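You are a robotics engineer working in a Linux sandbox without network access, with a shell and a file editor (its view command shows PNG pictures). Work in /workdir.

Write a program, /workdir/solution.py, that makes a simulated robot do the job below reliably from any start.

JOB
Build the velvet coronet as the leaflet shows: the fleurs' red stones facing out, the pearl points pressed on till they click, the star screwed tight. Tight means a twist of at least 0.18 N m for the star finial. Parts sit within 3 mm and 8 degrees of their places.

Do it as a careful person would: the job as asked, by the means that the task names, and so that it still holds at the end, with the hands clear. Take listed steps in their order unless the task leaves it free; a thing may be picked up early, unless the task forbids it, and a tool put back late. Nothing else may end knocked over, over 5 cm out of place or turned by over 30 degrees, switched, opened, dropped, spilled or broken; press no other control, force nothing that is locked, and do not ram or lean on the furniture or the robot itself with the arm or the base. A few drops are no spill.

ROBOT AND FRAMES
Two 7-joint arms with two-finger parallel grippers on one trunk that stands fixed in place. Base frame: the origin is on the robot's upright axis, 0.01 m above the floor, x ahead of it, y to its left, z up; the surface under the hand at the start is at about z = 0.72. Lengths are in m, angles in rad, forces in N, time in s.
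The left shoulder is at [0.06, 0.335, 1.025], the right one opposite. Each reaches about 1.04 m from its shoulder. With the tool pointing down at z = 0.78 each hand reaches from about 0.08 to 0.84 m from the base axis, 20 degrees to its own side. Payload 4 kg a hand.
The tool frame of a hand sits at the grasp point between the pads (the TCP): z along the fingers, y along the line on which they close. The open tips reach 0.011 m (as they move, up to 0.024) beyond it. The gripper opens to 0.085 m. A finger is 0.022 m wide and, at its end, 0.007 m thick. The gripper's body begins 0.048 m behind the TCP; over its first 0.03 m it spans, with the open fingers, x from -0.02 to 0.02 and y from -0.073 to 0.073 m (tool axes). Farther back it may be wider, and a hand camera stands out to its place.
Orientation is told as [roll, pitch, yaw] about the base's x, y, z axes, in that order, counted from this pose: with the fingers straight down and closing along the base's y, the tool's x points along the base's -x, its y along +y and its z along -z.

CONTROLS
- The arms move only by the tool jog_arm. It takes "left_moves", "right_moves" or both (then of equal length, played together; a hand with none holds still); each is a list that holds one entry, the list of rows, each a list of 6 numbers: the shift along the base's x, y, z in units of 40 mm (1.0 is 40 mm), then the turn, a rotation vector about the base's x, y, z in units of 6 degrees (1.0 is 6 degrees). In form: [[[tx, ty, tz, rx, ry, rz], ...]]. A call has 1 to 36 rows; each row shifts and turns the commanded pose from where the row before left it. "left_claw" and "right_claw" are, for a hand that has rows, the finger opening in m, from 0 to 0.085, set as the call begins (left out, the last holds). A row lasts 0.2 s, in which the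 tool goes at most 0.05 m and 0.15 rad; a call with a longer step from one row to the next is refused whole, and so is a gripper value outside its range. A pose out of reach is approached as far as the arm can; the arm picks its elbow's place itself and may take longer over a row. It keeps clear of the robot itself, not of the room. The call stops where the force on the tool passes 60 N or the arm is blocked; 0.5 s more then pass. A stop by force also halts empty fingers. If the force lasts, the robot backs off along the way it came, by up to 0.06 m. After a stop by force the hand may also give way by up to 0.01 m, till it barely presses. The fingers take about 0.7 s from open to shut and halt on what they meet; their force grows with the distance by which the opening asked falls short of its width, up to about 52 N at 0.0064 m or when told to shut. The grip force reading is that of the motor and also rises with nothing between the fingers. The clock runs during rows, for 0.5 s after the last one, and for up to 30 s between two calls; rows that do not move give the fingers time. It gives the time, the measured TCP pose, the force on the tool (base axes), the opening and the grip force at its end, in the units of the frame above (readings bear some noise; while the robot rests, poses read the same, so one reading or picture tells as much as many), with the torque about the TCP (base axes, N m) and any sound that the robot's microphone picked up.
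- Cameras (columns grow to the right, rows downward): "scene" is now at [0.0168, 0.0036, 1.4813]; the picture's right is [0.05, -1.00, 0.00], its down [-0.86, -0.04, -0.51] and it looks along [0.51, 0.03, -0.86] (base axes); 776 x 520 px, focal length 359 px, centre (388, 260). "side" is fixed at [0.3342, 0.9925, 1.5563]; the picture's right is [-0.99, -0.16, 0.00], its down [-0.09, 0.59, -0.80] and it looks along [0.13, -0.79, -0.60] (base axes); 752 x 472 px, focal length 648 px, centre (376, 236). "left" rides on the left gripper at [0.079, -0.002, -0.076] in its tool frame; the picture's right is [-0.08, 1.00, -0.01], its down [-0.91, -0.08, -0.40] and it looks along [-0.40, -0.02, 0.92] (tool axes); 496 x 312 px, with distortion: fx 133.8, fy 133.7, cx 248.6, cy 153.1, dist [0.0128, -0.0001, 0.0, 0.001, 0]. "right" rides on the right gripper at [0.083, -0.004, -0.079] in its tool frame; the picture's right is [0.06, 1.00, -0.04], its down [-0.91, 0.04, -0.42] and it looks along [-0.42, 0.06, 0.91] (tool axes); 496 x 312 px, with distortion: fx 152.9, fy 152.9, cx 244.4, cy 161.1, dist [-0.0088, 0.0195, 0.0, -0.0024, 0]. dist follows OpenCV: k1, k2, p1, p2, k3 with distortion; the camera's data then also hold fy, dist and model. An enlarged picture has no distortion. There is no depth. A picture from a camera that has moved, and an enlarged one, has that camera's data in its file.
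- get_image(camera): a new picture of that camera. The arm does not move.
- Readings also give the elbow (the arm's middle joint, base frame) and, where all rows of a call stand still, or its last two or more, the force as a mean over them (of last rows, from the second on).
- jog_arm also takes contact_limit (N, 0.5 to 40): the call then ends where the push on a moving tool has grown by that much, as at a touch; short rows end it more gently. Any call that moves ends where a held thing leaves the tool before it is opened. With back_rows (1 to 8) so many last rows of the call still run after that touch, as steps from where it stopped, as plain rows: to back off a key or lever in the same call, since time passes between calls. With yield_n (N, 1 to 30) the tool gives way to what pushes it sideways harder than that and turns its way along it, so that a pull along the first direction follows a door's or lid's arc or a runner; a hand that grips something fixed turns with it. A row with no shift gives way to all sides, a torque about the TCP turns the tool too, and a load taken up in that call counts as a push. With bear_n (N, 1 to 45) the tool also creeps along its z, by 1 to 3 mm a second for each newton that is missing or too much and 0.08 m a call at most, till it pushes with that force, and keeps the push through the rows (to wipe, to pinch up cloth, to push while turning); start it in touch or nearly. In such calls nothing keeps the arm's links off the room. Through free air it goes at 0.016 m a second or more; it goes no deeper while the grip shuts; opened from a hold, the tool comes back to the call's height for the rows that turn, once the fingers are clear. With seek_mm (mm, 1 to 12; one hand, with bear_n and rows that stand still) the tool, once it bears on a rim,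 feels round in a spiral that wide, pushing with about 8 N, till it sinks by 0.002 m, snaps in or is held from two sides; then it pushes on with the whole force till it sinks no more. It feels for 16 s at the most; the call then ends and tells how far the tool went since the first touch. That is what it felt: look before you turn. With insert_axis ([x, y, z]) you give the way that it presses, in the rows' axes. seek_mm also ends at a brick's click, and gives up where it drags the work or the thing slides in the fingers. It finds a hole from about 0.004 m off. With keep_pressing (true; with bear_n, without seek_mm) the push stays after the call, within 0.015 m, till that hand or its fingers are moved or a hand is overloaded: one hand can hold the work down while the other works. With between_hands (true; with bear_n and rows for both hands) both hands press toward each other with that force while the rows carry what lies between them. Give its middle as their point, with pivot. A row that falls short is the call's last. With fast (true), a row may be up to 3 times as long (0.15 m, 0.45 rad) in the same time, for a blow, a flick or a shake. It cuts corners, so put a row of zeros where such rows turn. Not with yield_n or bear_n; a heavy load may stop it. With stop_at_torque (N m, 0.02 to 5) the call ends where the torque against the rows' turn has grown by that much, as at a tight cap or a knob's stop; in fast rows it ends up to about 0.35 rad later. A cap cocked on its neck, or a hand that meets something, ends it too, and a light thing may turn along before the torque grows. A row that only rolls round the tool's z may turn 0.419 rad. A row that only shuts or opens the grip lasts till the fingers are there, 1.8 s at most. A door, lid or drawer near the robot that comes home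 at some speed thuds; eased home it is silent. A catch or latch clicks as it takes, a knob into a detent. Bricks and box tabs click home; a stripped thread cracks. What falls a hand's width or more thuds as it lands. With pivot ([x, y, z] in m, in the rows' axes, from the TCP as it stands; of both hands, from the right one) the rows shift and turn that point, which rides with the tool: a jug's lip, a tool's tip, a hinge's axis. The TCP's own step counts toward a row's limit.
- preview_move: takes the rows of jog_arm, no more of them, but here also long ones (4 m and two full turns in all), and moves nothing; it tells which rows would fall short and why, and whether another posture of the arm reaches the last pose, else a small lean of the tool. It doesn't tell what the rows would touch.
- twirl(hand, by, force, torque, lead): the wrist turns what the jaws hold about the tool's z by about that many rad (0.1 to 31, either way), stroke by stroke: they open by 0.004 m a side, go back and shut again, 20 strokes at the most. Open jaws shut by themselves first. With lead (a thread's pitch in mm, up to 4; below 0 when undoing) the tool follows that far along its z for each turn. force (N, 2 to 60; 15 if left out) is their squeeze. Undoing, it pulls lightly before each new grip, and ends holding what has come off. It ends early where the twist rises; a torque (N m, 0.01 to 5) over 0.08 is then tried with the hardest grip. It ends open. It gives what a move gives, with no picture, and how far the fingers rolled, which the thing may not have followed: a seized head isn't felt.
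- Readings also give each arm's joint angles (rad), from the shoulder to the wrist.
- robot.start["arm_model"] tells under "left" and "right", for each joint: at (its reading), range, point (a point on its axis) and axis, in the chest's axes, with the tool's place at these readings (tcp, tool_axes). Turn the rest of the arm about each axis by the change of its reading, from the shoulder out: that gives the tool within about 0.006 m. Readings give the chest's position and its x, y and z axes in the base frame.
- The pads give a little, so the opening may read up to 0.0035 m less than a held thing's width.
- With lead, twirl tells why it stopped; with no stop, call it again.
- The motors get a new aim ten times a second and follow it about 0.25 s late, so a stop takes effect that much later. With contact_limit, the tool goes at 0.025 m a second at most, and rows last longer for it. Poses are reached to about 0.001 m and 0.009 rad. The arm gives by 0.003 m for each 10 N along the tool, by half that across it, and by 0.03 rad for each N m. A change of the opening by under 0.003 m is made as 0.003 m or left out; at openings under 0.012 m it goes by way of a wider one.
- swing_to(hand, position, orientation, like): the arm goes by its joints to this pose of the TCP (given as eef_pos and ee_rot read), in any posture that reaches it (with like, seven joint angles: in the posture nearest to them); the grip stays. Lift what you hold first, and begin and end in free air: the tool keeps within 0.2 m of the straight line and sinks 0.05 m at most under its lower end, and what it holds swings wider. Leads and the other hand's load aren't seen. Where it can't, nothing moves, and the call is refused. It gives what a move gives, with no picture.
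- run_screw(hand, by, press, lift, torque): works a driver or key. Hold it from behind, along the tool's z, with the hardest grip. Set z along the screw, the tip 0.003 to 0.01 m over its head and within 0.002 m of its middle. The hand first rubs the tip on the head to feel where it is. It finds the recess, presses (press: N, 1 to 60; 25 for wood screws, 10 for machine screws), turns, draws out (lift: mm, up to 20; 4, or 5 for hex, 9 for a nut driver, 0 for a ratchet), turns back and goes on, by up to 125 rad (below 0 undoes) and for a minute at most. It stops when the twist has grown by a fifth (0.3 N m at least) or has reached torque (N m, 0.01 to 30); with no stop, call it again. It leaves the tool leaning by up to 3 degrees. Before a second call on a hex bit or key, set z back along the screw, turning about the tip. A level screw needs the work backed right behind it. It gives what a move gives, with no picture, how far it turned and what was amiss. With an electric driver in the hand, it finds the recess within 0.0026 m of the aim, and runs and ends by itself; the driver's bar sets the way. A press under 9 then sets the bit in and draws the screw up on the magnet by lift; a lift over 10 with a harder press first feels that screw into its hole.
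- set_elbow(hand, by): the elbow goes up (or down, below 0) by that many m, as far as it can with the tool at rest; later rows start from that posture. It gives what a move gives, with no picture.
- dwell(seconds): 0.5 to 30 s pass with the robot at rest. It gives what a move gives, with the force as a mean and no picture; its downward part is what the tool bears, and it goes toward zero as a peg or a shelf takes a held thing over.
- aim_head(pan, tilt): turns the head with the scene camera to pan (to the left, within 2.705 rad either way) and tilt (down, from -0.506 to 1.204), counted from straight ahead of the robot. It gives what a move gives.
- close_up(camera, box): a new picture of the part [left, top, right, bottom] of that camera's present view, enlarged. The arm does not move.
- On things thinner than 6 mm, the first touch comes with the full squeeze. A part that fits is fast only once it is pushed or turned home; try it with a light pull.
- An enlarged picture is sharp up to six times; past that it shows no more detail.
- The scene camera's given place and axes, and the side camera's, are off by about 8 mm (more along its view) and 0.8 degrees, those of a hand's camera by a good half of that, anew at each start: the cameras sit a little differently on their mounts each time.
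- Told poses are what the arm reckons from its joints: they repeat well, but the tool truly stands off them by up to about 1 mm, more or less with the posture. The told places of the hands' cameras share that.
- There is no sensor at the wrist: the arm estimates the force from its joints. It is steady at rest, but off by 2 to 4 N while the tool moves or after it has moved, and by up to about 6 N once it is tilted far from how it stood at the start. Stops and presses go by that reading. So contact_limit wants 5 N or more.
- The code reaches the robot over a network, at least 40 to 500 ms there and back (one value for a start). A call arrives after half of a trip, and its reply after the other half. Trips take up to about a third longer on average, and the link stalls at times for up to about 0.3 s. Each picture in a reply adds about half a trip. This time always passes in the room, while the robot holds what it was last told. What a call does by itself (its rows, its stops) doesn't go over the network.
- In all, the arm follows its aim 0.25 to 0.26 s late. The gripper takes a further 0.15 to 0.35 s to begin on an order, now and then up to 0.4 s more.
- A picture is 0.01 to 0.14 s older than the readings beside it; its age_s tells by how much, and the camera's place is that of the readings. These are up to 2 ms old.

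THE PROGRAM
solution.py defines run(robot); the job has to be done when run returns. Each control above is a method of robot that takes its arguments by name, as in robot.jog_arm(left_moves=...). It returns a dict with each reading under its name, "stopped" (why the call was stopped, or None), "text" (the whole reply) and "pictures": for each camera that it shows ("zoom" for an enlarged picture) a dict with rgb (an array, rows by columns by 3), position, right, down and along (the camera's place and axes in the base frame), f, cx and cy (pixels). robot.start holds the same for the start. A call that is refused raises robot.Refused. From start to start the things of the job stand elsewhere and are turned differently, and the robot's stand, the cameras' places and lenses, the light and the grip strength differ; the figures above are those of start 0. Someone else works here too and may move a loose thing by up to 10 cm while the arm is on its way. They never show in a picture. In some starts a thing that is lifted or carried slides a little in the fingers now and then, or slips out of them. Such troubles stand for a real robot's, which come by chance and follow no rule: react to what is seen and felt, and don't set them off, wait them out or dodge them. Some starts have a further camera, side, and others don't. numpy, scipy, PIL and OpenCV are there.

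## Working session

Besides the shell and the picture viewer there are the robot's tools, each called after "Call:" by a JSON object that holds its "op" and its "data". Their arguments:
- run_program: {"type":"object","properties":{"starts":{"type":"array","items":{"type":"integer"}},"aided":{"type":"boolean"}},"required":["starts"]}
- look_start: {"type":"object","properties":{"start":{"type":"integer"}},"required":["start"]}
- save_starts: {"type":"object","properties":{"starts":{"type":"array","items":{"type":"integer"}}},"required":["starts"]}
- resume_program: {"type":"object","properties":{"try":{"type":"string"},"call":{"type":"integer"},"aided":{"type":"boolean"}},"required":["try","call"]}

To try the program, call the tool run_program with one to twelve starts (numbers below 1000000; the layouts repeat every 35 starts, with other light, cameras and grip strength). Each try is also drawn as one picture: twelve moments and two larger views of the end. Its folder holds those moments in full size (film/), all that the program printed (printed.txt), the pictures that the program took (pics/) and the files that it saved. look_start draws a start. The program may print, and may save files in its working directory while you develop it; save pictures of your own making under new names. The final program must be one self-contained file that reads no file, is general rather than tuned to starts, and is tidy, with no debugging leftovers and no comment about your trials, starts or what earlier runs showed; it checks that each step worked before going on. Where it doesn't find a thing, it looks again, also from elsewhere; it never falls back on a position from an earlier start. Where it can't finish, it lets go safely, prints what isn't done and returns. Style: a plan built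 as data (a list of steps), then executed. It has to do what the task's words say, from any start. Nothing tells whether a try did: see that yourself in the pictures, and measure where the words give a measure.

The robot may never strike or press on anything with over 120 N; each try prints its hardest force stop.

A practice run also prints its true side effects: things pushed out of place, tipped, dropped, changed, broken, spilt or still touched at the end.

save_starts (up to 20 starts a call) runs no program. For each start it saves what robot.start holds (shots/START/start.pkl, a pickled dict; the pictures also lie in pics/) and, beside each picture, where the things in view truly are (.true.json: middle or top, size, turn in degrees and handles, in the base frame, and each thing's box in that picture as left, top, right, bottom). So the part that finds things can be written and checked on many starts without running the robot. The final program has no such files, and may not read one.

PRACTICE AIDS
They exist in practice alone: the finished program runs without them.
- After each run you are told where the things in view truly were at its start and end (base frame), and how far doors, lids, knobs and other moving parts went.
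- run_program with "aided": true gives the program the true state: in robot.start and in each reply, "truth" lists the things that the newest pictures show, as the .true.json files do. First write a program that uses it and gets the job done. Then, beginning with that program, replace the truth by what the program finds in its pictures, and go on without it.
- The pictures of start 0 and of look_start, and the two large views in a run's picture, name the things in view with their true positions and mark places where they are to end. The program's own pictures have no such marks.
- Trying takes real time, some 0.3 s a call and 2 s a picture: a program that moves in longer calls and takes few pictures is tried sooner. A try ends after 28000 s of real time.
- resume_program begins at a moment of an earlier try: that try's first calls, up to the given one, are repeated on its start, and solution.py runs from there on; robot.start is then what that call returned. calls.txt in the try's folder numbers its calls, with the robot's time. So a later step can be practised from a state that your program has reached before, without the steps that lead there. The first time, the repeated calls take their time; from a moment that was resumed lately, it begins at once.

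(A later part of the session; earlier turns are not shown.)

Call:
{"op": "run_program", "data": {"starts": [0], "aided": true}}

```text
start 0: the program ran to its end; ended at 6 s after 15 calls; force stops 0; side effects: none; picture: runs/002_start0/film.png
truly, at the start (base frame, m): coronet band middle [0.476, 0.056, 0.803], turned -101.0 degrees; velvet dome middle [0.447, 0.278, 0.765], turned -101.0 degrees; silver arch middle [0.554, 0.257, 0.77], turned -101.0 degrees; gold arch middle [0.614, 0.245, 0.773], turned -101.0 degrees; gold fleur middle [0.348, -0.066, 0.759], turned 82.0 degrees; gold fleur middle [0.415, -0.08, 0.759], turned 79.0 degrees; gold fleur middle [0.481, -0.093, 0.759], turned 79.0 degrees; gold fleur middle [0.548, -0.106, 0.759], turned 79.0 degrees; gold collar middle [0.296, -0.234, 0.73], turned 133.0 degrees; blue orb middle [0.425, -0.205, 0.742], turned -101.0 degrees; pearl point middle [0.347, -0.111, 0.735], turned 94.0 degrees; pearl point middle [0.403, -0.137, 0.745], turned -101.0 degrees; pearl point middle [0.421, -0.256, 0.732], turned -102.0 degrees; pearl point middle [0.537, -0.163, 0.745], turned -101.0 degrees; star finial middle [0.47, -0.327, 0.726], turned -119.0 degrees; coronet board middle [0.476, 0.056, 0.732], turned -101.0 degrees
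truly, at the end (base frame, m): coronet band middle [0.476, 0.056, 0.803], turned -101.0 degrees; velvet dome middle [0.447, 0.278, 0.765], turned -101.0 degrees; silver arch middle [0.554, 0.257, 0.77], turned -101.0 degrees; gold arch middle [0.614, 0.245, 0.773], turned -101.0 degrees; gold fleur middle [0.348, -0.066, 0.759], turned 82.0 degrees; gold fleur middle [0.415, -0.08, 0.759], turned 79.0 degrees; gold fleur middle [0.481, -0.093, 0.759], turned 79.0 degrees; gold fleur middle [0.548, -0.106, 0.759], turned 79.0 degrees; gold collar middle [0.296, -0.234, 0.73], turned 133.0 degrees; blue orb middle [0.425, -0.205, 0.742], turned -101.0 degrees; pearl point middle [0.347, -0.111, 0.735], turned 94.0 degrees; pearl point middle [0.403, -0.137, 0.745], turned -101.0 degrees; pearl point middle [0.421, -0.256, 0.732], turned -102.0 degrees; pearl point middle [0.537, -0.163, 0.745], turned -101.0 degrees; star finial middle [0.47, -0.327, 0.726], turned -119.0 degrees; teal mailer left inner wall middle [0.403, 0.34, 0.637], turned to -0.0 degrees (shut 90.0, open 0.0)
truly, parts that move: teal mailer left inner wall turns from 90 (shut) to 0 (open) degrees: -0 at the start, -0 to -0 on the way, -0 at the end
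, -0.9988,  0.    ]), 'down': array([-0.858 , -0.0429, -0.5119]), 'along': array([ 0.5112,  0.0256, -0.8591]), 'f': 2868.9, 'cx': 652.0, 'cy': 1160.0, 'age_s': 0.046, 'rgb': (520, 776, 3)}
{'position': array([0.0168, 0.0036, 1.4813]), 'right': array([ 0.0499, -0.9988,  0.    ]), 'down': array([-0.858 , -0.0429, -0.5119]), 'along': array([ 0.5112,  0.0256, -0.8591]), 'f': 2868.9, 'cx': 12.0, 'cy': 1120.0, 'age_s': 0.047, 'rgb': (520, 776, 3)}
{'position': array([0.0168, 0.0036, 1.4813]), 'right': array([ 0.0499, -0.9988,  0.    ]), 'down': array([-0.858 , -0.0429, -0.5119]), 'along': array([ 0.5112,  0.0256, -0.8591]), 'f': 1987.8, 'cx': 376.9, 'cy': 717.3, 'age_s': 0.035, 'rgb': (520, 776, 3)}
{'position': array([0.0168, 0.0036, 1.4813]), 'right': array([ 0.0499, -0.9988,  0.    ]), 'down': array([-0.858 , -0.0429, -0.5119]), 'along': array([ 0.5112,  0.0256, -0.8591]), 'f': 2331.0, 'cx': 498.5, 'cy': 325.0, 'age_s': 0.025, 'rgb': (520, 776, 3)}
{'position': array([0.0168, 0.0036, 1.4813]), 'right': array([ 0.0499, -0.9988,  0.    ]), 'down': array([-0.858 , -0.0429, -0.5119]), 'along': array([ 0.5112,  0.0256, -0.8591]), 'f': 1695.3, 'cx': 827.6, 'cy': 401.8, 'age_s': 0.049, 'rgb': (520, 776, 3)}
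{'position': array([0.0168, 0.0036, 1.4813]), 'right': array([ 0.0499, -0.9988,  0.    ]), 'down': array([-0.858 , -0.0429, -0.5119]), 'along': array([ 0.5112,  0.0256, -0.8591]), 'f': 1434.5, 'cx': 40.0, 'cy': 200.0, 'age_s': 0.04, 'rgb': (520, 776, 3)}
{'position': array([0.3342, 0.9925, 1.5563]), 'right': array([-0.9875, -0.1574,  0.    ]), 'down': array([-0.0937,  0.588 , -0.8034]), 'along': array([ 0.1265, -0.7934, -0.5955]), 'f': 3221.5, 'cx': 356.1, 'cy': 54.7, 'age_s': 0.112, 'rgb': (472, 752, 3)}
{'position': array([0.3342, 0.9925, 1.5563]), 'right': array([-0.9875, -0.1574,  0.    ]), 'down': array([-0.0937,  0.588 , -0.8034]), 'along': array([ 0.1265, -0.7934, -0.5955]), 'f': 2550.4, 'cx': 547.1, 'cy': -192.7, 'age_s': 0.113, 'rgb': (472, 752, 3)}
{'position': array([0.3342, 0.9925, 1.5563]), 'right': array([-0.9875, -0.1574,  0.    ]), 'down': array([-0.0937,  0.588 , -0.8034]), 'along': array([ 0.1265, -0.7934, -0.5955]), 'f': 3047.5, 'cx': 192.7, 'cy': 322.9, 'age_s': 0.114, 'rgb': (472, 752, 3)}
{'position': array([0.3342, 0.9925, 1.5563]), 'right': array([-0.9875, -0.1574,  0.    ]), 'down': array([-0.0937,  0.588 , -0.8034]), 'along': array([ 0.1265, -0.7934, -0.5955]), 'f': 1360.2, 'cx': 724.2, 'cy': 295.8, 'age_s': 0.048, 'rgb': (472, 752, 3)}
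```

```bash
cd /workdir; ls -R runs/002_start0; head -c 6000 runs/002_start0/printed.txt; cat runs/002_start0/calls.txt
cat > mont.py <<'E'
import cv2,numpy as np,sys
def mont(ims,cols,out,scale=1):
    ims=[cv2.imread(i) if isinstance(i,str) else i for i in ims]
    if scale!=1: ims=[cv2.resize(i,None,fx=scale,fy=scale,interpolation=cv2.INTER_AREA if scale<1 else cv2.INTER_CUBIC) for i in ims]
    h=max(i.shape[0] for i in ims);w=max(i.shape[1] for i in ims)
    rows=(len(ims)+cols-1)//cols
    M=np.zeros((rows*h,cols*w,3),np.uint8)
    for k,i in enumerate(ims):
        if i.ndim==2: i=cv2.cvtColor(i,cv2.COLOR_GRAY2BGR)
        M[k//cols*h:k//cols*h+i.shape[0],k%cols*w:k%cols*w+i.shape[1]]=i
    cv2.imwrite(out,M)
if __name__=='__main__':
    mont(sys.argv[3:],int(sys.argv[1]),'/workdir/view/a.png',float(sys.argv[2]))
E
```

```text
runs/002_start0:
calls.txt
film
film.png
pics
printed.txt
solution.py

runs/002_start0/film:
00_0s.png
01_0s.png
02_0s.png
03_3s.png
04_3s.png
05_3s.png
06_3s.png
07_3s.png
08_3s.png
09_6s.png
10_6s.png
11_6s.png

runs/002_start0/pics:
000_left.json
000_left.png
000_right.json
000_right.png
000_scene.json
000_scene.png
000_side.json
000_side.png
002_scene.json
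002_scene.png
003_zoom.json
003_zoom.png
004_zoom.json
004_zoom.png
005_zoom.json
005_zoom.png
006_zoom.json
006_zoom.png
007_zoom.json
007_zoom.png
008_zoom.json
008_zoom.png
009_zoom.json
009_zoom.png
010_zoom.json
010_zoom.png
011_zoom.json
011_zoom.png
012_zoom.json
012_zoom.png
013_zoom.json
013_zoom.png
014_zoom.json
014_zoom.png
015_zoom.json
015_zoom.png
[{'name': 'coronet band', 'centre': [0.476, 0.056, 0.803], 'size': [0.168, 0.168, 0.148], 'yaw': -101.0, 'tilt': 0, 'foot_top_z': [0.729, 0.876]}, {'name': 'velvet dome', 'centre': [0.447, 0.278, 0.765], 'size': [0.104, 0.104, 0.074], 'yaw': -101.0, 'tilt': 0, 'foot_top_z': [0.729, 0.802]}, {'name': 'silver arch', 'centre': [0.554, 0.257, 0.77], 'size': [0.122, 0.024, 0.083], 'yaw': -101.0, 'tilt': 0, 'foot_top_z': [0.729, 0.811]}, {'name': 'gold arch', 'centre': [0.614, 0.245, 0.773], 'size': [0.122, 0.024, 0.088], 'yaw': -101.0, 'tilt': 0, 'foot_top_z': [0.729, 0.817]}, {'name': 'gold fleur', 'centre': [0.348, -0.066, 0.759], 'size': [0.008, 0.039, 0.059], 'yaw': 82.0, 'tilt': 0, 'foot_top_z': [0.73, 0.789]}, {'name': 'gold fleur', 'centre': [0.415, -0.08, 0.759], 'size': [0.008, 0.039, 0.059], 'yaw': 79.0, 'tilt': 0, 'foot_top_z': [0.73, 0.789]}, {'name': 'gold fleur', 'centre': [0.481, -0.093, 0.759], 'size': [0.008, 0.039, 0.059], 'yaw': 79.0, 'tilt': 0, 'foot_top_z': [0.73, 0.789]}, {'name': 'gold fleur', 'centre': [0.548, -0.106, 0.759], 'size': [0.008, 0.039, 0.059], 'yaw': 79.0, 'tilt': 0, 'foot_top_z': [0.73, 0.789]}, {'name': 'gold collar', 'centre': [0.296, -0.234, 0.73], 'size': [0.03, 0.03, 0.009], 'yaw': 133.0, 'tilt': 28, 'foot_top_z': [0.715, 0.744]}, {'name': 'blue orb', 'centre': [0.425, -0.205, 0.742], 'size': [0.031, 0.031, 0.026], 'yaw': -101.0, 'tilt': 0, 'foot_top_z': [0.729, 0.755]}, {'name':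 'pearl point', 'centre': [0.347, -0.111, 0.735], 'size': [0.014, 0.014, 0.033], 'yaw': 94.0, 'tilt': 88, 'foot_top_z': [0.728, 0.742]}, {'name': 'pearl point', 'centre': [0.403, -0.137, 0.745], 'size': [0.014, 0.014, 0.033], 'yaw': -101.0, 'tilt': 0, 'foot_top_z': [0.729, 0.762]}, {'name': 'pearl point', 'centre': [0.421, -0.256, 0.732], 'size': [0.014, 0.014, 0.033], 'yaw': -102.0, 'tilt': 69, 'foot_top_z': [0.719, 0.744]}, {'name': 'pearl point', 'centre': [0.537, -0.163, 0.745], 'size': [0.014, 0.014, 0.033], 'yaw': -101.0, 'tilt': 0, 'foot_top_z': [0.729, 0.762]}, {'name': 'star finial', 'centre': [0.47, -0.327, 0.726], 'size': [0.032, 0.015, 0.037], 'yaw': -119.0, 'tilt': 100, 'foot_top_z': [0.714, 0.739]}, {'name': 'coronet board', 'centre': [0.476, 0.056, 0.732], 'size': [0.623, 0.283, 0.024], 'yaw': -101.0, 'tilt': 0, 'foot_top_z': [0.72, 0.744]}]
clock: 3.2
left_eef_pos: [0.4525, 0.4286, 1.0224]
left_ee_rot: [0.0, 0.002, 0.0]
left_force: [-0.3, -0.9, 0.0]
left_ft_torque: [0.11, -0.2, 0.05]
left_opening: 0.085
left_grip_force: 0.1
left_joint angles: [-0.909, 0.398, -0.939, 1.614, 0.33, 1.299, 3.06]
left_elbow: [0.151, 0.4601, 1.415]
right_eef_pos: [0.4613, -0.2889, 1.0167]
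right_ee_rot: [0.004, -0.003, -0.003]
right_force: [-0.1, -0.4, 0.0]
right_ft_torque: [0.04, 0.01, -0.02]
right_opening: 0.085
right_grip_force: 0.1
right_joint angles: [-0.75, 0.721, -1.527, 1.63, 0.723, 1.494, 2.311]
right_elbow: [0.252, -0.5251, 1.3451]
left joints allow a turn about the tool's z of: [0.698, -6.283]
chest position: [0.0001, -0.0001, 1.0249]
chest axes: [[1.0, 0.0, 0.0], [0.0, 1.0, 0.0], [0.0, 0.0, 1.0]]
head pan, tilt: [0.051, 1.033]
dict_keys(['stopped', 'text', 'clock', 'left_eef_pos', 'left_ee_rot', 'left_force', 'left_ft_torque', 'left_opening', 'left_grip_force', 'left_joint angles', 'left_elbow', 'right_eef_pos', 'right_ee_rot', 'right_force', 'right_ft_torque', 'right_opening', 'right_grip_force', 'right_joint angles', 'right_elbow', "left joints allow a turn about the tool's z of", 'chest position', 'chest axes', 'head pan, tilt', 'truth', 'pictures']) dict_keys([])
{'position': array([0.0168, 0.0036, 1.4813]), 'right': array([ 0.0499, -0.9988,  0.    ]), 'down': array([-0.858 , -0.0429, -0.5119]), 'along': array([ 0.5112,  0.0256, -0.8591]), 'f': 1165.5, 'cx': 340.9, 'cy': 666.2, 'age_s': 0.044, 'rgb': (520, 776, 3)}
{'position': array([0.0168, 0.0036, 1.4813]), 'right': array([ 0.0499, -0.9988,  0.    ]), 'down': array([-0.858 , -0.0429, -0.5119]), 'along': array([ 0.5112,  0.0256, -0.8591]), 'f': 2868.9, 'cx': 612.0, 'cy': 1520.0, 'age_s': 0.035, 'rgb': (520, 776, 3)}
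{'position': array([0.0168, 0.0036, 1.4813]), 'right': array([ 0.0499, -0.9988,  0.    ]), 'down': array([-0.858 , -0.0429, -0.5119]), 'along': array([ 0.5112,  0.0256, -0.8591]), 'f': 2868.9, 'cx': -68.0, 'cy': 1480.0, 'age_s': 0.046, 'rgb': (520, 776, 3)}
{'position': array([0.0168, 0.0036, 1.4813]), 'right': array([ 0.0499, -0.9988,  0.    ]), 'down': array([-0.858 , -0.0429, -0.5119]), 'along': array([ 0.5112,  0.0256, -0.8591]), 'f': 2868.9, 'cx': 652.0, 'cy': 1160.0, 'age_s': 0.046, 'rgb': (520, 776, 3)}
{'position': array([0.0168, 0.0036, 1.4813]), 'right': array([ 0.0499, -0.9988,  0.    ]), 'down': array([-0.858 , -0.0429, -0.5119]), 'along': array([ 0.5112,  0.0256, -0.8591]), 'f': 2868.9, 'cx': 12.0, 'cy': 1120.0, 'age_s': 0.047, 'rgb': (520, 776, 3)}
{'position': array([0.0168, 0.0036, 1.4813]), 'right': array([ 0.0499, -0.9988,  0.    ]), 'down': array([-0.858 , -0.0429, -0.5119]), 'along': array([ 0.5112,  0.0256, -0.8591]), 'f': 1987.8, 'cx': 376.9, 'cy': 717.3, 'age_s': 0.035, 'rgb': (520, 776, 3)}
{'position': array([0.0168, 0.0036, 1.4813]), 'right': array([ 0.0499, -0.9988,  0.    ]), 'down': array([-0.858 , -0.0429, -0.5119]), 'along': array([ 0.5112,  0.0256, -0.8591]), 'f': 2331.0, 'cx': 498.5, 'cy': 325.0, 'age_s': 0.025, 'rgb': (520, 776, 3)}
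{'position': array([0.0168, 0.0036, 1.4813]), 'right': array([ 0.0499, -0.9988,  0.    ]), 'down': array([-0.858 , -0.0429, -0.5119]), 'along': array([ 0.5112,  0.0256, -0.8591]), 'f': 1695.3, 'cx': 827.6, 'cy': 401.8, 'age_s': 0.049, 'rgb': (520, 776, 3)}
{'position': array([0.0168, 0.0036, 1.4813]), 'right': array([ 0.0499, -0.9988,  0.    ]), 'down': array([-0.858 , -0.0429, -0.5119]), 'along': array([ 0.5112,  0.0256, -0.8591]), 'f': 1434.5, 'cx': 40.0, 'cy': 200.0, 'age_s': 0.04, 'rgb': (520, 776, 3)}
{'position': array([0.3342, 0.9925, 1.5563]), 'right': array([-0.9875, -0.1574,  0.    ]), 'down': array([-0.0937,  0.588 , -0.8034]), 'al1 3.2 s jog_arm
2 3.3 s get_image
3 3.5 s close_up
4 3.7 s close_up
5 3.9 s close_up
6 4.1 s close_up
7 4.3 s close_up
8 4.5 s close_up
9 4.7 s close_up
10 4.9 s close_up
11 5.1 s close_up
12 5.3 s close_up
13 5.5 s close_up
14 5.7 s close_up
15 5.9 s close_up
```

```bash
cd /workdir; python3 mont.py 2 1 runs/002_start0/pics/00[3-8]_zoom.png; cp view/a.png view/b.png;  python3 mont.py 2 1 runs/002_start0/pics/009_zoom.png runs/002_start0/pics/01[0-4]_zoom.png
```

```text
(no output)
```

View /workdir/view/b.png

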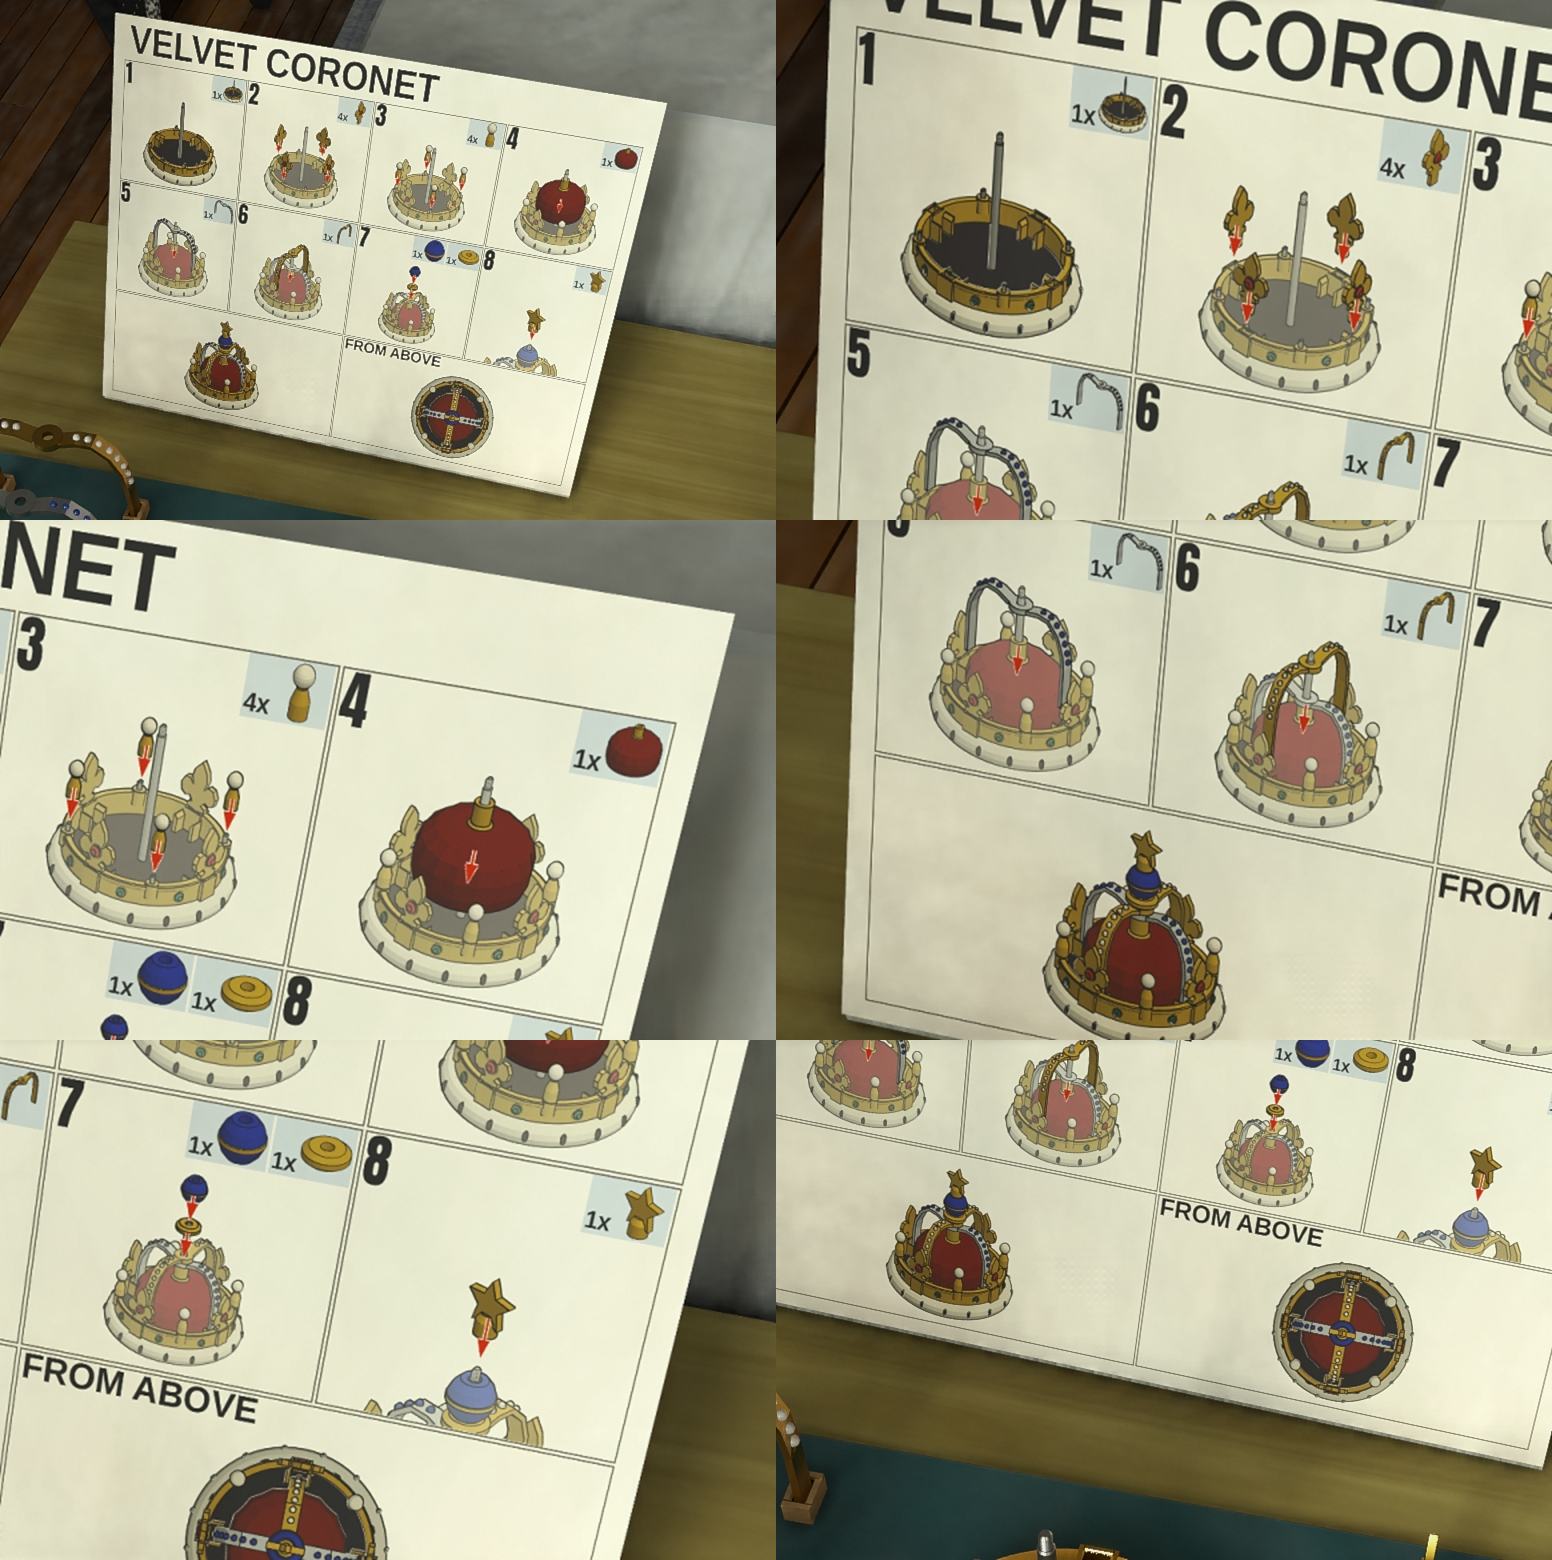

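View /workdir/view/a.png

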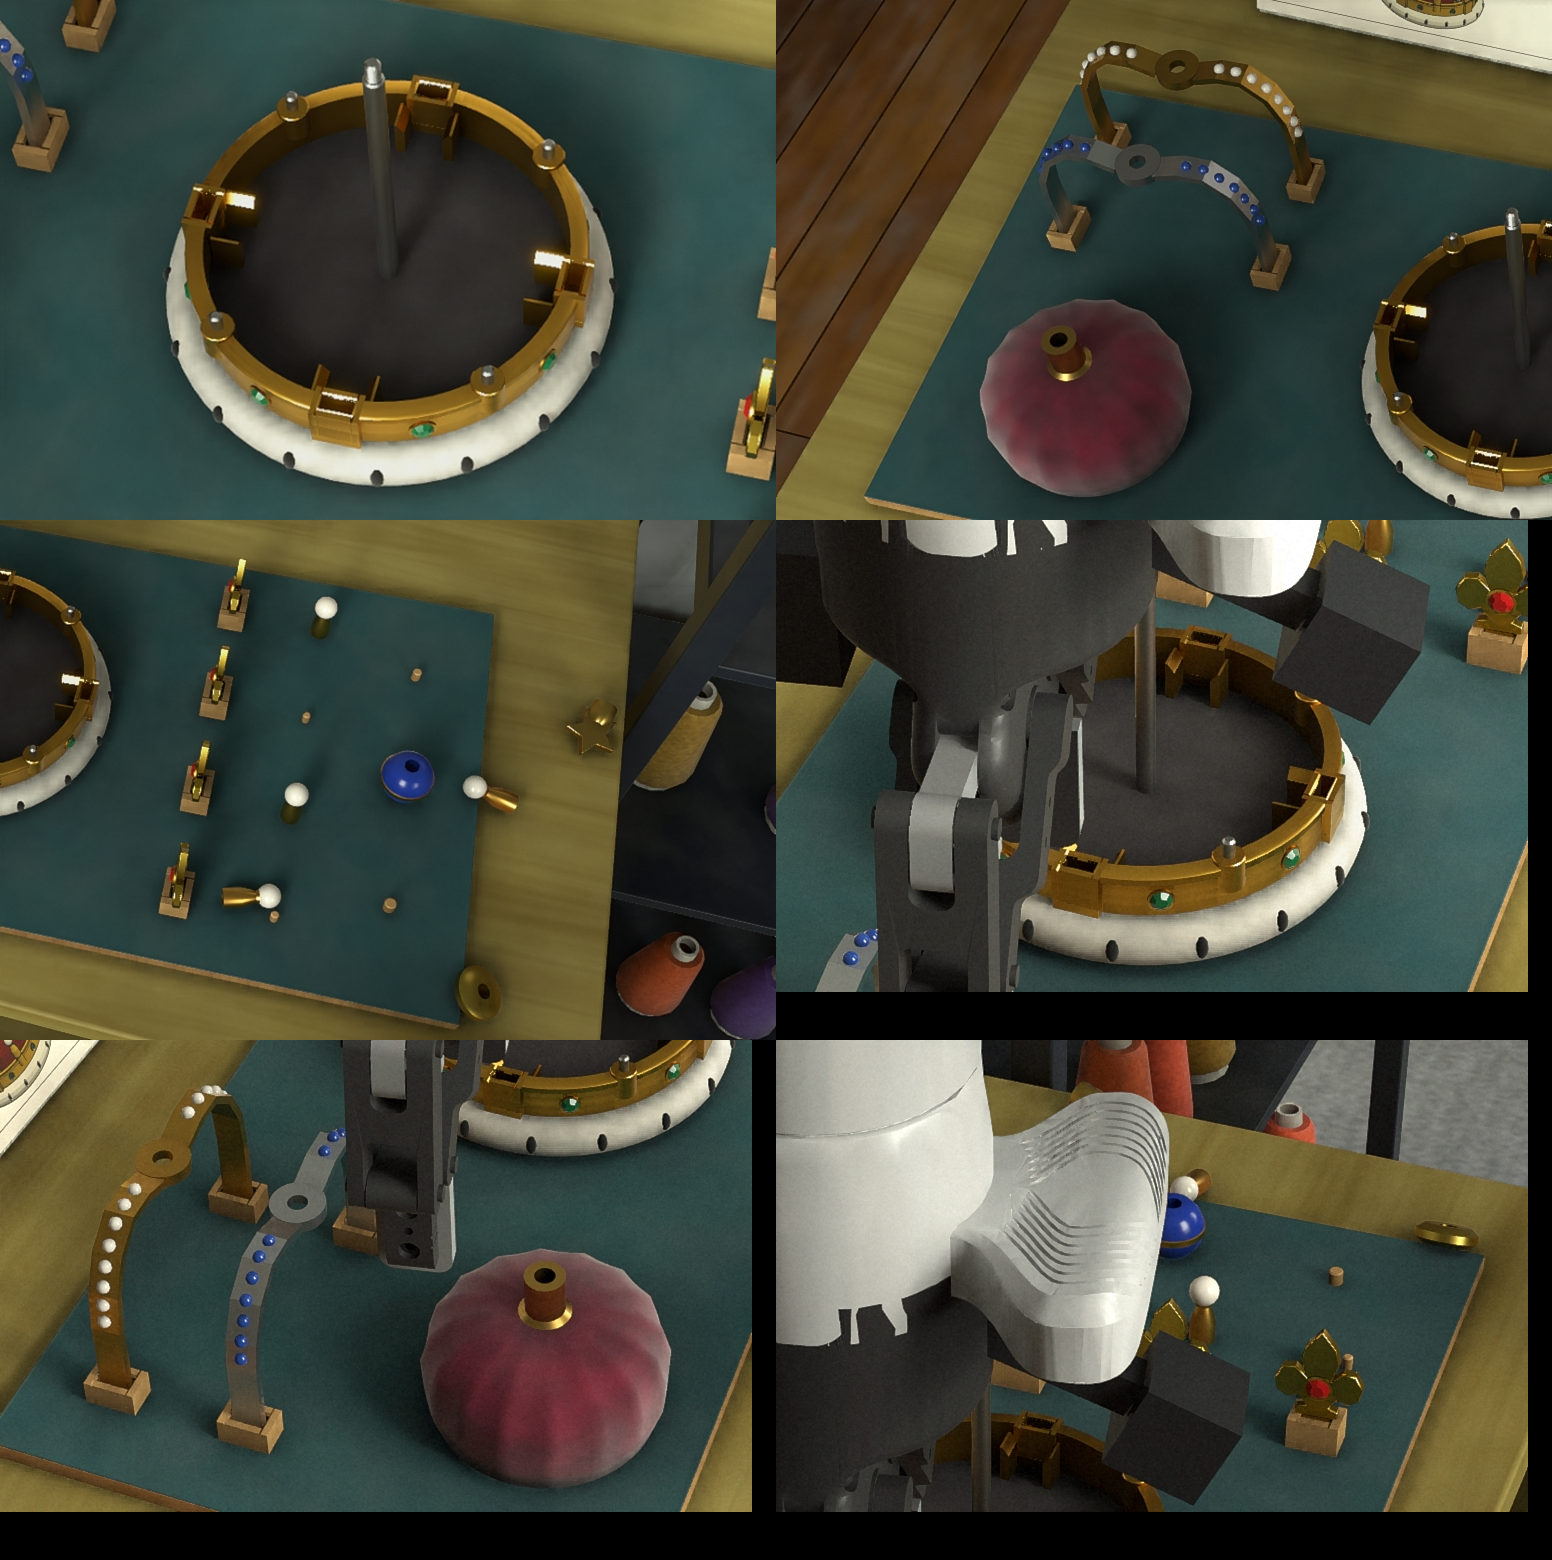

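```bash
cd /workdir; cat > tab.py <<'E'
import json,numpy as np,glob,sys,pickle
for s in map(int,sys.argv[1:]):
    T=json.load(open(f'shots/{s}/pics/000_scene.true.json'))['things']
    b=[t for t in T if t['name']=='coronet band'][0]
    a=np.radians(b['yaw']); R=np.array([[np.cos(a),np.sin(a)],[-np.sin(a),np.cos(a)]])
    d=pickle.load(open(f'shots/{s}/start.pkl','rb'))
    print('start',s,b['centre'],b['yaw'],b['size'],b['foot_top_z'],[(k,p['f'],p['rgb'].shape[:2],p.get('model')) for k,p in d['pictures'].items()],len(T))
    k=b['size'][0]/.168
    for t in T:
        if t is b or t['name']=='coronet board': continue
        p=R@(np.array(t['centre'][:2])-b['centre'][:2])/k
        yaw=(t['yaw']-b['yaw']+180)%360-180
        if t['tilt']==0 and yaw in(0,-180) and ((abs(p[0]+.212)<.003) or abs(p[0]-.145)<.003): continue
        if s<7: continue
        print('   %-13s %5d %5d z%3d yaw%4d tilt%4d'%(t['name'],p[0]*1000,p[1]*1000,round((t['centre'][2]-b['foot_top_z'][0])*1000),yaw,t['tilt']))
E
python3 tab.py `seq 0 19`
```

```text
start 0 [0.476, 0.056, 0.803] -101.0 [0.168, 0.168, 0.148] [0.729, 0.876] [('scene', 358.6, (520, 776), None), ('right', 152.9, (312, 496), 'radial'), ('left', 133.8, (312, 496), 'radial'), ('side', 648.4, (472, 752), None)] 16
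start 1 [0.554, 0.046, 0.814] -80.0 [0.168, 0.168, 0.148] [0.74, 0.888] [('scene', 375.6, (520, 776), None), ('right', 154.1, (312, 496), 'radial'), ('left', 140.1, (312, 496), 'radial'), ('side', 578.7, (472, 752), None)] 16
start 2 [0.487, 0.019, 0.823] -94.0 [0.174, 0.174, 0.153] [0.746, 0.9] [('scene', 332.2, (520, 776), None), ('right', 127.4, (312, 496), 'radial'), ('left', 149.6, (312, 496), 'radial'), ('side', 648.4, (472, 752), None)] 16
start 3 [0.45, 0.024, 0.815] -94.0 [0.167, 0.167, 0.147] [0.742, 0.889] [('scene', 391.2, (520, 776), None), ('right', 131.2, (312, 496), 'radial'), ('left', 137.4, (312, 496), 'radial'), ('side', 648.4, (472, 752), None)] 16
start 4 [0.577, 0.05, 0.808] -76.0 [0.175, 0.175, 0.154] [0.731, 0.885] [('scene', 326.8, (520, 776), None), ('right', 143.0, (312, 496), 'radial'), ('left', 140.5, (312, 496), 'radial'), ('side', 648.4, (472, 752), None)] 16
start 5 [0.535, 0.011, 0.813] -95.0 [0.176, 0.176, 0.155] [0.736, 0.891] [('scene', 305.1, (520, 776), None), ('right', 144.7, (312, 496), 'radial'), ('left', 154.2, (312, 496), 'radial'), ('side', 648.4, (472, 752), None)] 16
start 6 [0.674, 0.041, 0.807] -79.0 [0.175, 0.175, 0.154] [0.73, 0.884] [('scene', 307.8, (520, 776), None), ('right', 139.3, (312, 496), 'radial'), ('left', 146.4, (312, 496), 'radial'), ('side', 648.4, (472, 752), None)] 16
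start 7 [0.454, 0.066, 0.809] -76.0 [0.171, 0.171, 0.15] [0.734, 0.884] [('scene', 291.4, (520, 776), None), ('right', 124.8, (312, 496), 'radial'), ('left', 136.4, (312, 496), 'radial'), ('side', 606.9, (472, 752), None)] 16
   gold collar     265   -79 z  5 yaw   0 tilt   0
   blue orb        358   -43 z  5 yaw-145 tilt   0
   pearl point     257  -120 z  7 yaw-122 tilt  88
   pearl point     372    22 z -2 yaw -37 tilt  88
   pearl point     328  -117 z -2 yaw -42 tilt  88
   pearl point     201   102 z 17 yaw   0 tilt   0
   star finial     265    80 z 19 yaw   0 tilt   0
   coronet leaflet   -27   289 z124 yaw   4 tilt   0
start 8 [0.479, 0.057, 0.808] -76.0 [0.175, 0.175, 0.154] [0.731, 0.885] [('scene', 366.5, (520, 776), None), ('right', 121.2, (312, 496), 'radial'), ('left', 154.7, (312, 496), 'radial'), ('side', 625.3, (472, 752), None)] 16
   gold fleur      131  -104 z 31 yaw 166 tilt   0
   gold collar     246  -101 z  5 yaw  44 tilt   0
   blue orb        266     0 z 14 yaw   0 tilt   0
   pearl point     323   -54 z -2 yaw 105 tilt  88
   pearl point     301   -14 z  7 yaw 103 tilt  88
   pearl point     323  -105 z -2 yaw-106 tilt  88
   pearl point     342   139 z -2 yaw-178 tilt  88
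   star finial     327    33 z -3 yaw-117 tilt 100
start 9 [0.483, 0.073, 0.825] -95.0 [0.176, 0.176, 0.155] [0.748, 0.903] [('scene', 361.6, (520, 776), None), ('right', 138.9, (312, 496), 'radial'), ('left', 141.5, (312, 496), 'radial'), ('side', 604.2, (472, 752), None)] 16
   gold fleur      120  -101 z 31 yaw-166 tilt   0
   gold collar     293   -79 z  5 yaw-137 tilt   0
   blue orb        291    -8 z 14 yaw 138 tilt   0
   pearl point     178  -106 z  7 yaw 129 tilt  88
   pearl point     209  -122 z  7 yaw-114 tilt  88
   pearl point     244   -75 z  7 yaw  72 tilt  88
   pearl point     301   125 z  7 yaw  52 tilt  88
   star finial     265    82 z 19 yaw   0 tilt   0
start 10 [0.453, 0.159, 0.805] -77.0 [0.169, 0.169, 0.149] [0.731, 0.879] [('scene', 365.5, (520, 776), None), ('right', 186.1, (312, 496), 'radial'), ('left', 151.9, (312, 496), 'radial'), ('side', 648.4, (472, 752), None)] 16
   gold fleur      119  -105 z 29 yaw 173 tilt   0
   gold collar     335  -118 z -4 yaw-120 tilt   0
   blue orb        332    69 z  4 yaw -51 tilt   0
   pearl point     335   -47 z -2 yaw 106 tilt  88
   pearl point     340     2 z -2 yaw -51 tilt  88
   pearl point     203    35 z 16 yaw   0 tilt   0
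   pearl point     203   103 z 16 yaw   0 tilt   0
   star finial     297   154 z -1 yaw -97 tilt  88
start 11 [0.553, 0.008, 0.823] -97.0 [0.178, 0.178, 0.156] [0.745, 0.901] [('scene', 317.5, (520, 776), None), ('right', 145.4, (312, 496), 'radial'), ('left', 151.6, (312, 496), 'radial'), ('side', 577.5, (472, 752), None)] 16
   gold arch      -296   126 z 42 yaw 121 tilt   4
   gold fleur      156   -96 z 31 yaw-169 tilt   0
   gold collar     296   -20 z  5 yaw-171 tilt   0
   blue orb        265     0 z 14 yaw   0 tilt   0
   pearl point     303  -120 z  7 yaw  20 tilt  87
   pearl point     287   -78 z  7 yaw 111 tilt  88
   pearl point     258  -106 z  7 yaw-138 tilt  88
   pearl point     202   100 z 17 yaw   0 tilt   0
   star finial     292   142 z  2 yaw  51 tilt  80
start 12 [0.64, 0.056, 0.82] -127.0 [0.166, 0.166, 0.146] [0.746, 0.893] [('scene', 324.4, (520, 776), None), ('right', 146.4, (312, 496), 'radial'), ('left', 155.0, (312, 496), 'radial'), ('side', 648.4, (472, 752), None)] 16
   gold fleur      158   -98 z 30 yaw 175 tilt   0
   gold collar     294  -115 z  5 yaw-134 tilt   0
   blue orb        339    77 z  5 yaw-157 tilt   0
   pearl point     299    21 z  7 yaw -33 tilt  88
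   pearl point     343   -64 z -1 yaw  54 tilt  88
   pearl point     333   -96 z -1 yaw  35 tilt  88
   pearl point     365    -3 z -1 yaw 169 tilt  88
   star finial     363   115 z -2 yaw   0 tilt 100
start 13 [0.623, 0.02, 0.822] -101.0 [0.168, 0.168, 0.148] [0.748, 0.895] [('scene', 393.2, (520, 776), None), ('right', 146.2, (312, 496), 'radial'), ('left', 156.4, (312, 496), 'radial'), ('side', 648.4, (472, 752), None)] 16
   gold arch      -282   142 z 40 yaw -82 tilt   4
   gold fleur      155   -94 z 30 yaw 174 tilt   0
   gold collar     266   -79 z  5 yaw   0 tilt   0
   blue orb        296     6 z 13 yaw  49 tilt   0
   pearl point     189   -94 z  6 yaw-121 tilt  88
   pearl point     253  -120 z  6 yaw  18 tilt  88
   pearl point     202    34 z 17 yaw   0 tilt   0
   pearl point     355    52 z -2 yaw  93 tilt  88
   star finial     308   158 z -3 yaw -29 tilt 100
start 14 [0.466, 0.047, 0.821] -79.0 [0.168, 0.168, 0.147] [0.748, 0.895] [('scene', 330.6, (520, 776), None), ('right', 155.2, (312, 496), 'radial'), ('left', 181.3, (312, 496), 'radial'), ('side', 648.4, (472, 752), None)] 16
   gold collar     343  -127 z -4 yaw -17 tilt   0
   blue orb        344    -6 z  4 yaw  90 tilt   0
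   pearl point     330    78 z -2 yaw 102 tilt  88
   pearl point     301    36 z  6 yaw-167 tilt  88
   pearl point     203    33 z 16 yaw   0 tilt   0
   pearl point     349    37 z -2 yaw 132 tilt  88
   star finial     346   144 z -3 yaw 164 tilt 100
start 15 [0.572, -0.02, 0.813] -93.0 [0.168, 0.168, 0.147] [0.74, 0.887] [('scene', 345.1, (520, 776), None), ('right', 134.1, (312, 496), 'radial'), ('left', 152.1, (312, 496), 'radial'), ('side', 532.2, (472, 752), None)] 16
   gold arch      -306    50 z 44 yaw  90 tilt   0
   gold fleur      118  -104 z 29 yaw-164 tilt   0
   gold collar     281  -141 z  4 yaw-108 tilt   0
   blue orb        265    -2 z 13 yaw   0 tilt   0
   pearl point     336   -70 z -2 yaw -99 tilt  88
   pearl point     313   -64 z  3 yaw  18 tilt  69
   pearl point     204  -122 z  6 yaw 128 tilt  88
   pearl point     341    84 z -2 yaw 150 tilt  88
   star finial     364    64 z -3 yaw 149 tilt 100
start 16 [0.461, 0.037, 0.818] -96.0 [0.175, 0.175, 0.154] [0.742, 0.895] [('scene', 291.2, (520, 776), None), ('right', 157.3, (312, 496), 'radial'), ('left', 164.8, (312, 496), 'radial'), ('side', 571.8, (472, 752), None)] 16
   gold fleur      124   -93 z 31 yaw-180 tilt   0
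   gold collar     266   -81 z  5 yaw   0 tilt   0
   blue orb        266     0 z 13 yaw   0 tilt   0
   pearl point     279  -126 z  6 yaw -91 tilt  88
   pearl point     344   -81 z -2 yaw-140 tilt  88
   pearl point     203    32 z 17 yaw   0 tilt   0
   pearl point     317   129 z  3 yaw  34 tilt  69
   star finial     336     4 z -3 yaw 158 tilt 100
start 17 [0.574, 0.057, 0.816] -100.0 [0.174, 0.174, 0.153] [0.74, 0.893] [('scene', 316.8, (520, 776), None), ('right', 194.0, (312, 496), 'radial'), ('left', 197.0, (312, 496), 'radial'), ('side', 534.6, (472, 752), None)] 16
   velvet dome    -303  -103 z 38 yaw -58 tilt   0
   gold fleur      163  -103 z 31 yaw 179 tilt   0
   gold collar     220   -93 z  5 yaw -29 tilt   0
   blue orb        325    72 z  7 yaw -65 tilt  12
   pearl point     302    26 z  7 yaw 102 tilt  88
   pearl point     336   -98 z -2 yaw 165 tilt  88
   pearl point     203    32 z 17 yaw   0 tilt   0
   pearl point     202   100 z 17 yaw   0 tilt   0
   star finial     329   151 z -3 yaw 171 tilt 100
start 18 [0.588, 0.017, 0.817] -80.0 [0.17, 0.17, 0.149] [0.742, 0.891] [('scene', 389.5, (520, 776), None), ('right', 151.0, (312, 496), 'radial'), ('left', 139.4, (312, 496), 'radial'), ('side', 607.5, (472, 752), None)] 16
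   gold arch      -289   159 z 36 yaw-150 tilt   0
   gold collar     264   -81 z  5 yaw   0 tilt   0
   blue orb        309    22 z 13 yaw  38 tilt   0
   pearl point     214  -118 z 17 yaw -28 tilt   0
   pearl point     186  -119 z  7 yaw -87 tilt  88
   pearl point     346  -126 z -2 yaw 143 tilt  88
   pearl point     338   134 z -2 yaw -25 tilt  88
   star finial     265    78 z 19 yaw   0 tilt   0
start 19 [0.458, -0.071, 0.822] -89.0 [0.17, 0.17, 0.15] [0.747, 0.897] [('scene', 314.8, (520, 776), None), ('right', 201.1, (312, 496), 'radial'), ('left', 179.9, (312, 496), 'radial'), ('side', 502.8, (472, 752), None)] 16
   gold arch      -266   137 z 40 yaw -94 tilt   4
   gold fleur      116   -93 z 30 yaw 165 tilt   0
   gold collar     318  -120 z  2 yaw  53 tilt  36
   blue orb        311   -38 z 13 yaw -62 tilt   0
   pearl point     332    19 z -2 yaw   0 tilt  88
   pearl point     336    63 z -2 yaw-121 tilt  88
   pearl point     203    33 z 17 yaw   0 tilt   0
   pearl point     203   101 z 17 yaw   0 tilt   0
   star finial     336   123 z -3 yaw 138 tilt 100
```

```bash
cd /workdir; python3 -c "
import pickle,numpy as np
np.set_printoptions(precision=3,suppress=True,linewidth=200)
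for s in range(20):
    d=pickle.load(open(f'shots/{s}/start.pkl','rb'))
    print(s,d['left_eef_pos'],d['right_eef_pos'],d['chest position'],d['head pan, tilt'],d['pictures']['scene']['position'],d['left_joint angles'][6],d['right_joint angles'][6])
    if s<8:
      for h in ('left','right'):
        p=d['pictures'][h]
        print('    ',h,p['position']-d[h+'_eef_pos'],p['along'],p.get('dist'),d[h+'_joint angles'])
"
```

```text
0 [0.5243, 0.1413, 1.0227] [0.4613, -0.289, 1.0166] [0.0001, -0.0001, 1.0249] [0.051, 1.033] [0.017 0.004 1.481] 2.499 2.311
     left [-0.077 -0.004  0.075] [ 0.402 -0.021 -0.915] [ 0.013 -0.     0.     0.001  0.   ] [0.021, 0.559, -0.639, 1.286, 0.326, 1.4, 2.499]
     right [-0.084 -0.006  0.079] [ 0.424  0.061 -0.903] [-0.009  0.019  0.    -0.002  0.   ] [-0.75, 0.723, -1.527, 1.63, 0.723, 1.494, 2.311]
1 [0.4437, 0.1205, 1.0799] [0.4762, -0.2619, 1.0751] [-0.0, 0.0001, 1.0249] [0.075, 0.937] [0.023 0.006 1.489] 2.475 2.506
     left [-0.084 -0.003  0.081] [ 0.377 -0.038 -0.925] [ 0.015 -0.002 -0.001 -0.002  0.   ] [0.12, 0.353, -0.553, 1.374, 0.185, 1.466, 2.475]
     right [-0.08   0.004  0.081] [ 0.456 -0.002 -0.89 ] [ 0.011 -0.003  0.003 -0.001  0.   ] [-0.592, 0.529, -1.255, 1.426, 0.499, 1.539, 2.506]
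2 [0.4436, 0.1211, 1.0844] [0.5203, -0.3496, 0.9965] [-0.0001, -0.0, 1.0247] [0.094, 0.998] [0.019 0.007 1.484] 2.494 -2.597
     left [-0.083 -0.005  0.081] [ 0.378 -0.035 -0.925] [-0.026  0.     0.001  0.001  0.   ] [0.15, 0.342, -0.508, 1.363, 0.164, 1.477, 2.494]
     right [-0.081 -0.006  0.082] [ 0.423  0.013 -0.906] [-0.015  0.004  0.     0.001  0.   ] [0.642, 0.583, 1.14, 1.539, -0.536, 1.367, -2.597]
3 [0.527, 0.1323, 1.0105] [0.5377, -0.3231, 1.0078] [0.0001, -0.0001, 1.0246] [-0.106, 1.028] [ 0.017 -0.008  1.482] 2.484 2.496
     left [-0.077 -0.001  0.082] [ 0.494 -0.066 -0.867] [-0.029  0.015 -0.     0.002  0.   ] [0.047, 0.578, -0.625, 1.293, 0.332, 1.374, 2.484]
     right [-0.078  0.002  0.077] [ 0.445  0.005 -0.896] [-0.034  0.013 -0.001 -0.001  0.   ] [-0.648, 0.794, -1.347, 1.401, 0.768, 1.532, 2.496]
4 [0.5253, 0.1382, 0.9795] [0.5013, -0.2099, 1.0462] [-0.0002, -0.0, 1.0247] [0.007, 0.93] [0.024 0.001 1.489] 2.496 2.531
     left [-0.073  0.002  0.077] [ 0.479 -0.043 -0.877] [-0.046  0.012 -0.    -0.     0.   ] [0.049, 0.583, -0.583, 1.377, 0.321, 1.276, 2.496]
     right [-0.086  0.     0.081] [ 0.407  0.005 -0.913] [-0.037  0.018 -0.001 -0.001  0.   ] [-0.288, 0.508, -0.909, 1.386, 0.396, 1.436, 2.531]
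5 [0.4418, 0.1269, 1.0645] [0.4791, -0.2579, 1.0081] [0.0, -0.0, 1.0248] [0.11, 0.979] [0.02  0.008 1.485] 2.555 2.358
     left [-0.08   0.     0.078] [ 0.398 -0.021 -0.917] [-0.05   0.024  0.     0.     0.   ] [0.246, 0.318, -0.337, 1.435, 0.105, 1.405, 2.555]
     right [-0.077  0.002  0.08 ] [ 0.424  0.021 -0.905] [-0.043  0.017 -0.     0.001  0.   ] [-0.606, 0.656, -1.332, 1.581, 0.642, 1.414, 2.358]
6 [0.5228, 0.1483, 1.0039] [0.4819, -0.2524, 1.0604] [0.0001, -0.0, 1.0246] [-0.037, 0.852] [ 0.029 -0.003  1.496] 2.512 2.456
     left [-0.079 -0.007  0.077] [ 0.465  0.039 -0.884] [-0.055  0.021 -0.001 -0.001  0.   ] [0.01, 0.557, -0.618, 1.347, 0.319, 1.337, 2.512]
     right [-0.08  -0.001  0.078] [ 0.365  0.059 -0.929] [-0.017  0.005 -0.    -0.001  0.   ] [-0.557, 0.565, -1.262, 1.44, 0.538, 1.52, 2.456]
7 [0.4965, 0.2211, 1.0431] [0.5048, -0.2011, 1.0008] [0.0, -0.0001, 1.0247] [-0.038, 1.061] [ 0.015 -0.003  1.479] 2.435 2.48
     left [-0.083 -0.003  0.08 ] [ 0.494  0.049 -0.868] [-0.019  0.012  0.001  0.     0.   ] [-0.417, 0.578, -1.138, 1.419, 0.522, 1.471, 2.435]
     right [-0.081  0.002  0.078] [ 0.495  0.023 -0.868] [0.008 0.001 0.002 0.001 0.   ] [-0.262, 0.553, -0.888, 1.475, 0.435, 1.319, 2.48]
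8 [0.4182, 0.1908, 1.0733] [0.4133, -0.2013, 1.0746] [0.0001, 0.0, 1.0249] [0.047, 1.002] [0.019 0.004 1.484] 2.616 2.527
9 [0.4266, 0.172, 1.072] [0.418, -0.1917, 1.083] [-0.0, -0.0, 1.0248] [0.101, 0.995] [0.019 0.008 1.484] 2.559 2.508
10 [0.4711, 0.2722, 1.0459] [0.4517, -0.0853, 1.0472] [0.0, 0.0, 1.0249] [0.096, 1.056] [0.015 0.007 1.48 ] 2.203 2.461
11 [0.504, 0.2045, 1.0444] [0.5238, -0.3452, 1.0174] [0.0, 0.0, 1.0247] [-0.042, 0.929] [ 0.024 -0.003  1.489] 2.597 -2.625
12 [0.4383, 0.1385, 1.0951] [0.4228, -0.1807, 1.0853] [-0.0001, -0.0001, 1.0248] [0.044, 0.922] [0.025 0.004 1.49 ] 2.539 2.501
13 [0.4352, 0.1484, 1.0597] [0.4607, -0.2888, 1.0549] [0.0001, -0.0002, 1.0247] [0.145, 0.976] [0.02  0.011 1.486] 2.501 2.443
14 [0.4446, 0.1203, 1.0724] [0.4867, -0.2418, 1.0627] [-0.0002, 0.0001, 1.0248] [0.019, 1.014] [0.02  0.002 1.48 ] 2.482 2.628
15 [0.5095, 0.1891, 0.9891] [0.4503, -0.3044, 1.0748] [0.0001, -0.0001, 1.0246] [-0.068, 0.923] [ 0.024 -0.005  1.49 ] 2.424 2.529
16 [0.4409, 0.1317, 1.0684] [0.495, -0.2254, 0.9971] [-0.0001, 0.0001, 1.0249] [-0.12, 1.175] [ 0.005 -0.007  1.472] 2.51 2.569
17 [0.5065, 0.1973, 1.0363] [0.5091, -0.1912, 0.9984] [-0.0001, -0.0001, 1.0249] [0.129, 0.929] [0.024 0.01  1.489] 2.475 2.461
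18 [0.5265, 0.1335, 1.0052] [0.5149, -0.3126, 1.0326] [-0.0, 0.0, 1.0247] [0.012, 0.904] [0.026 0.001 1.491] 2.457 2.515
19 [0.5429, 0.0184, 1.0706] [0.4689, -0.391, 1.0768] [0.0001, 0.0001, 1.0248] [-0.113, 0.983] [ 0.02  -0.009  1.485] 2.485 -2.56
```

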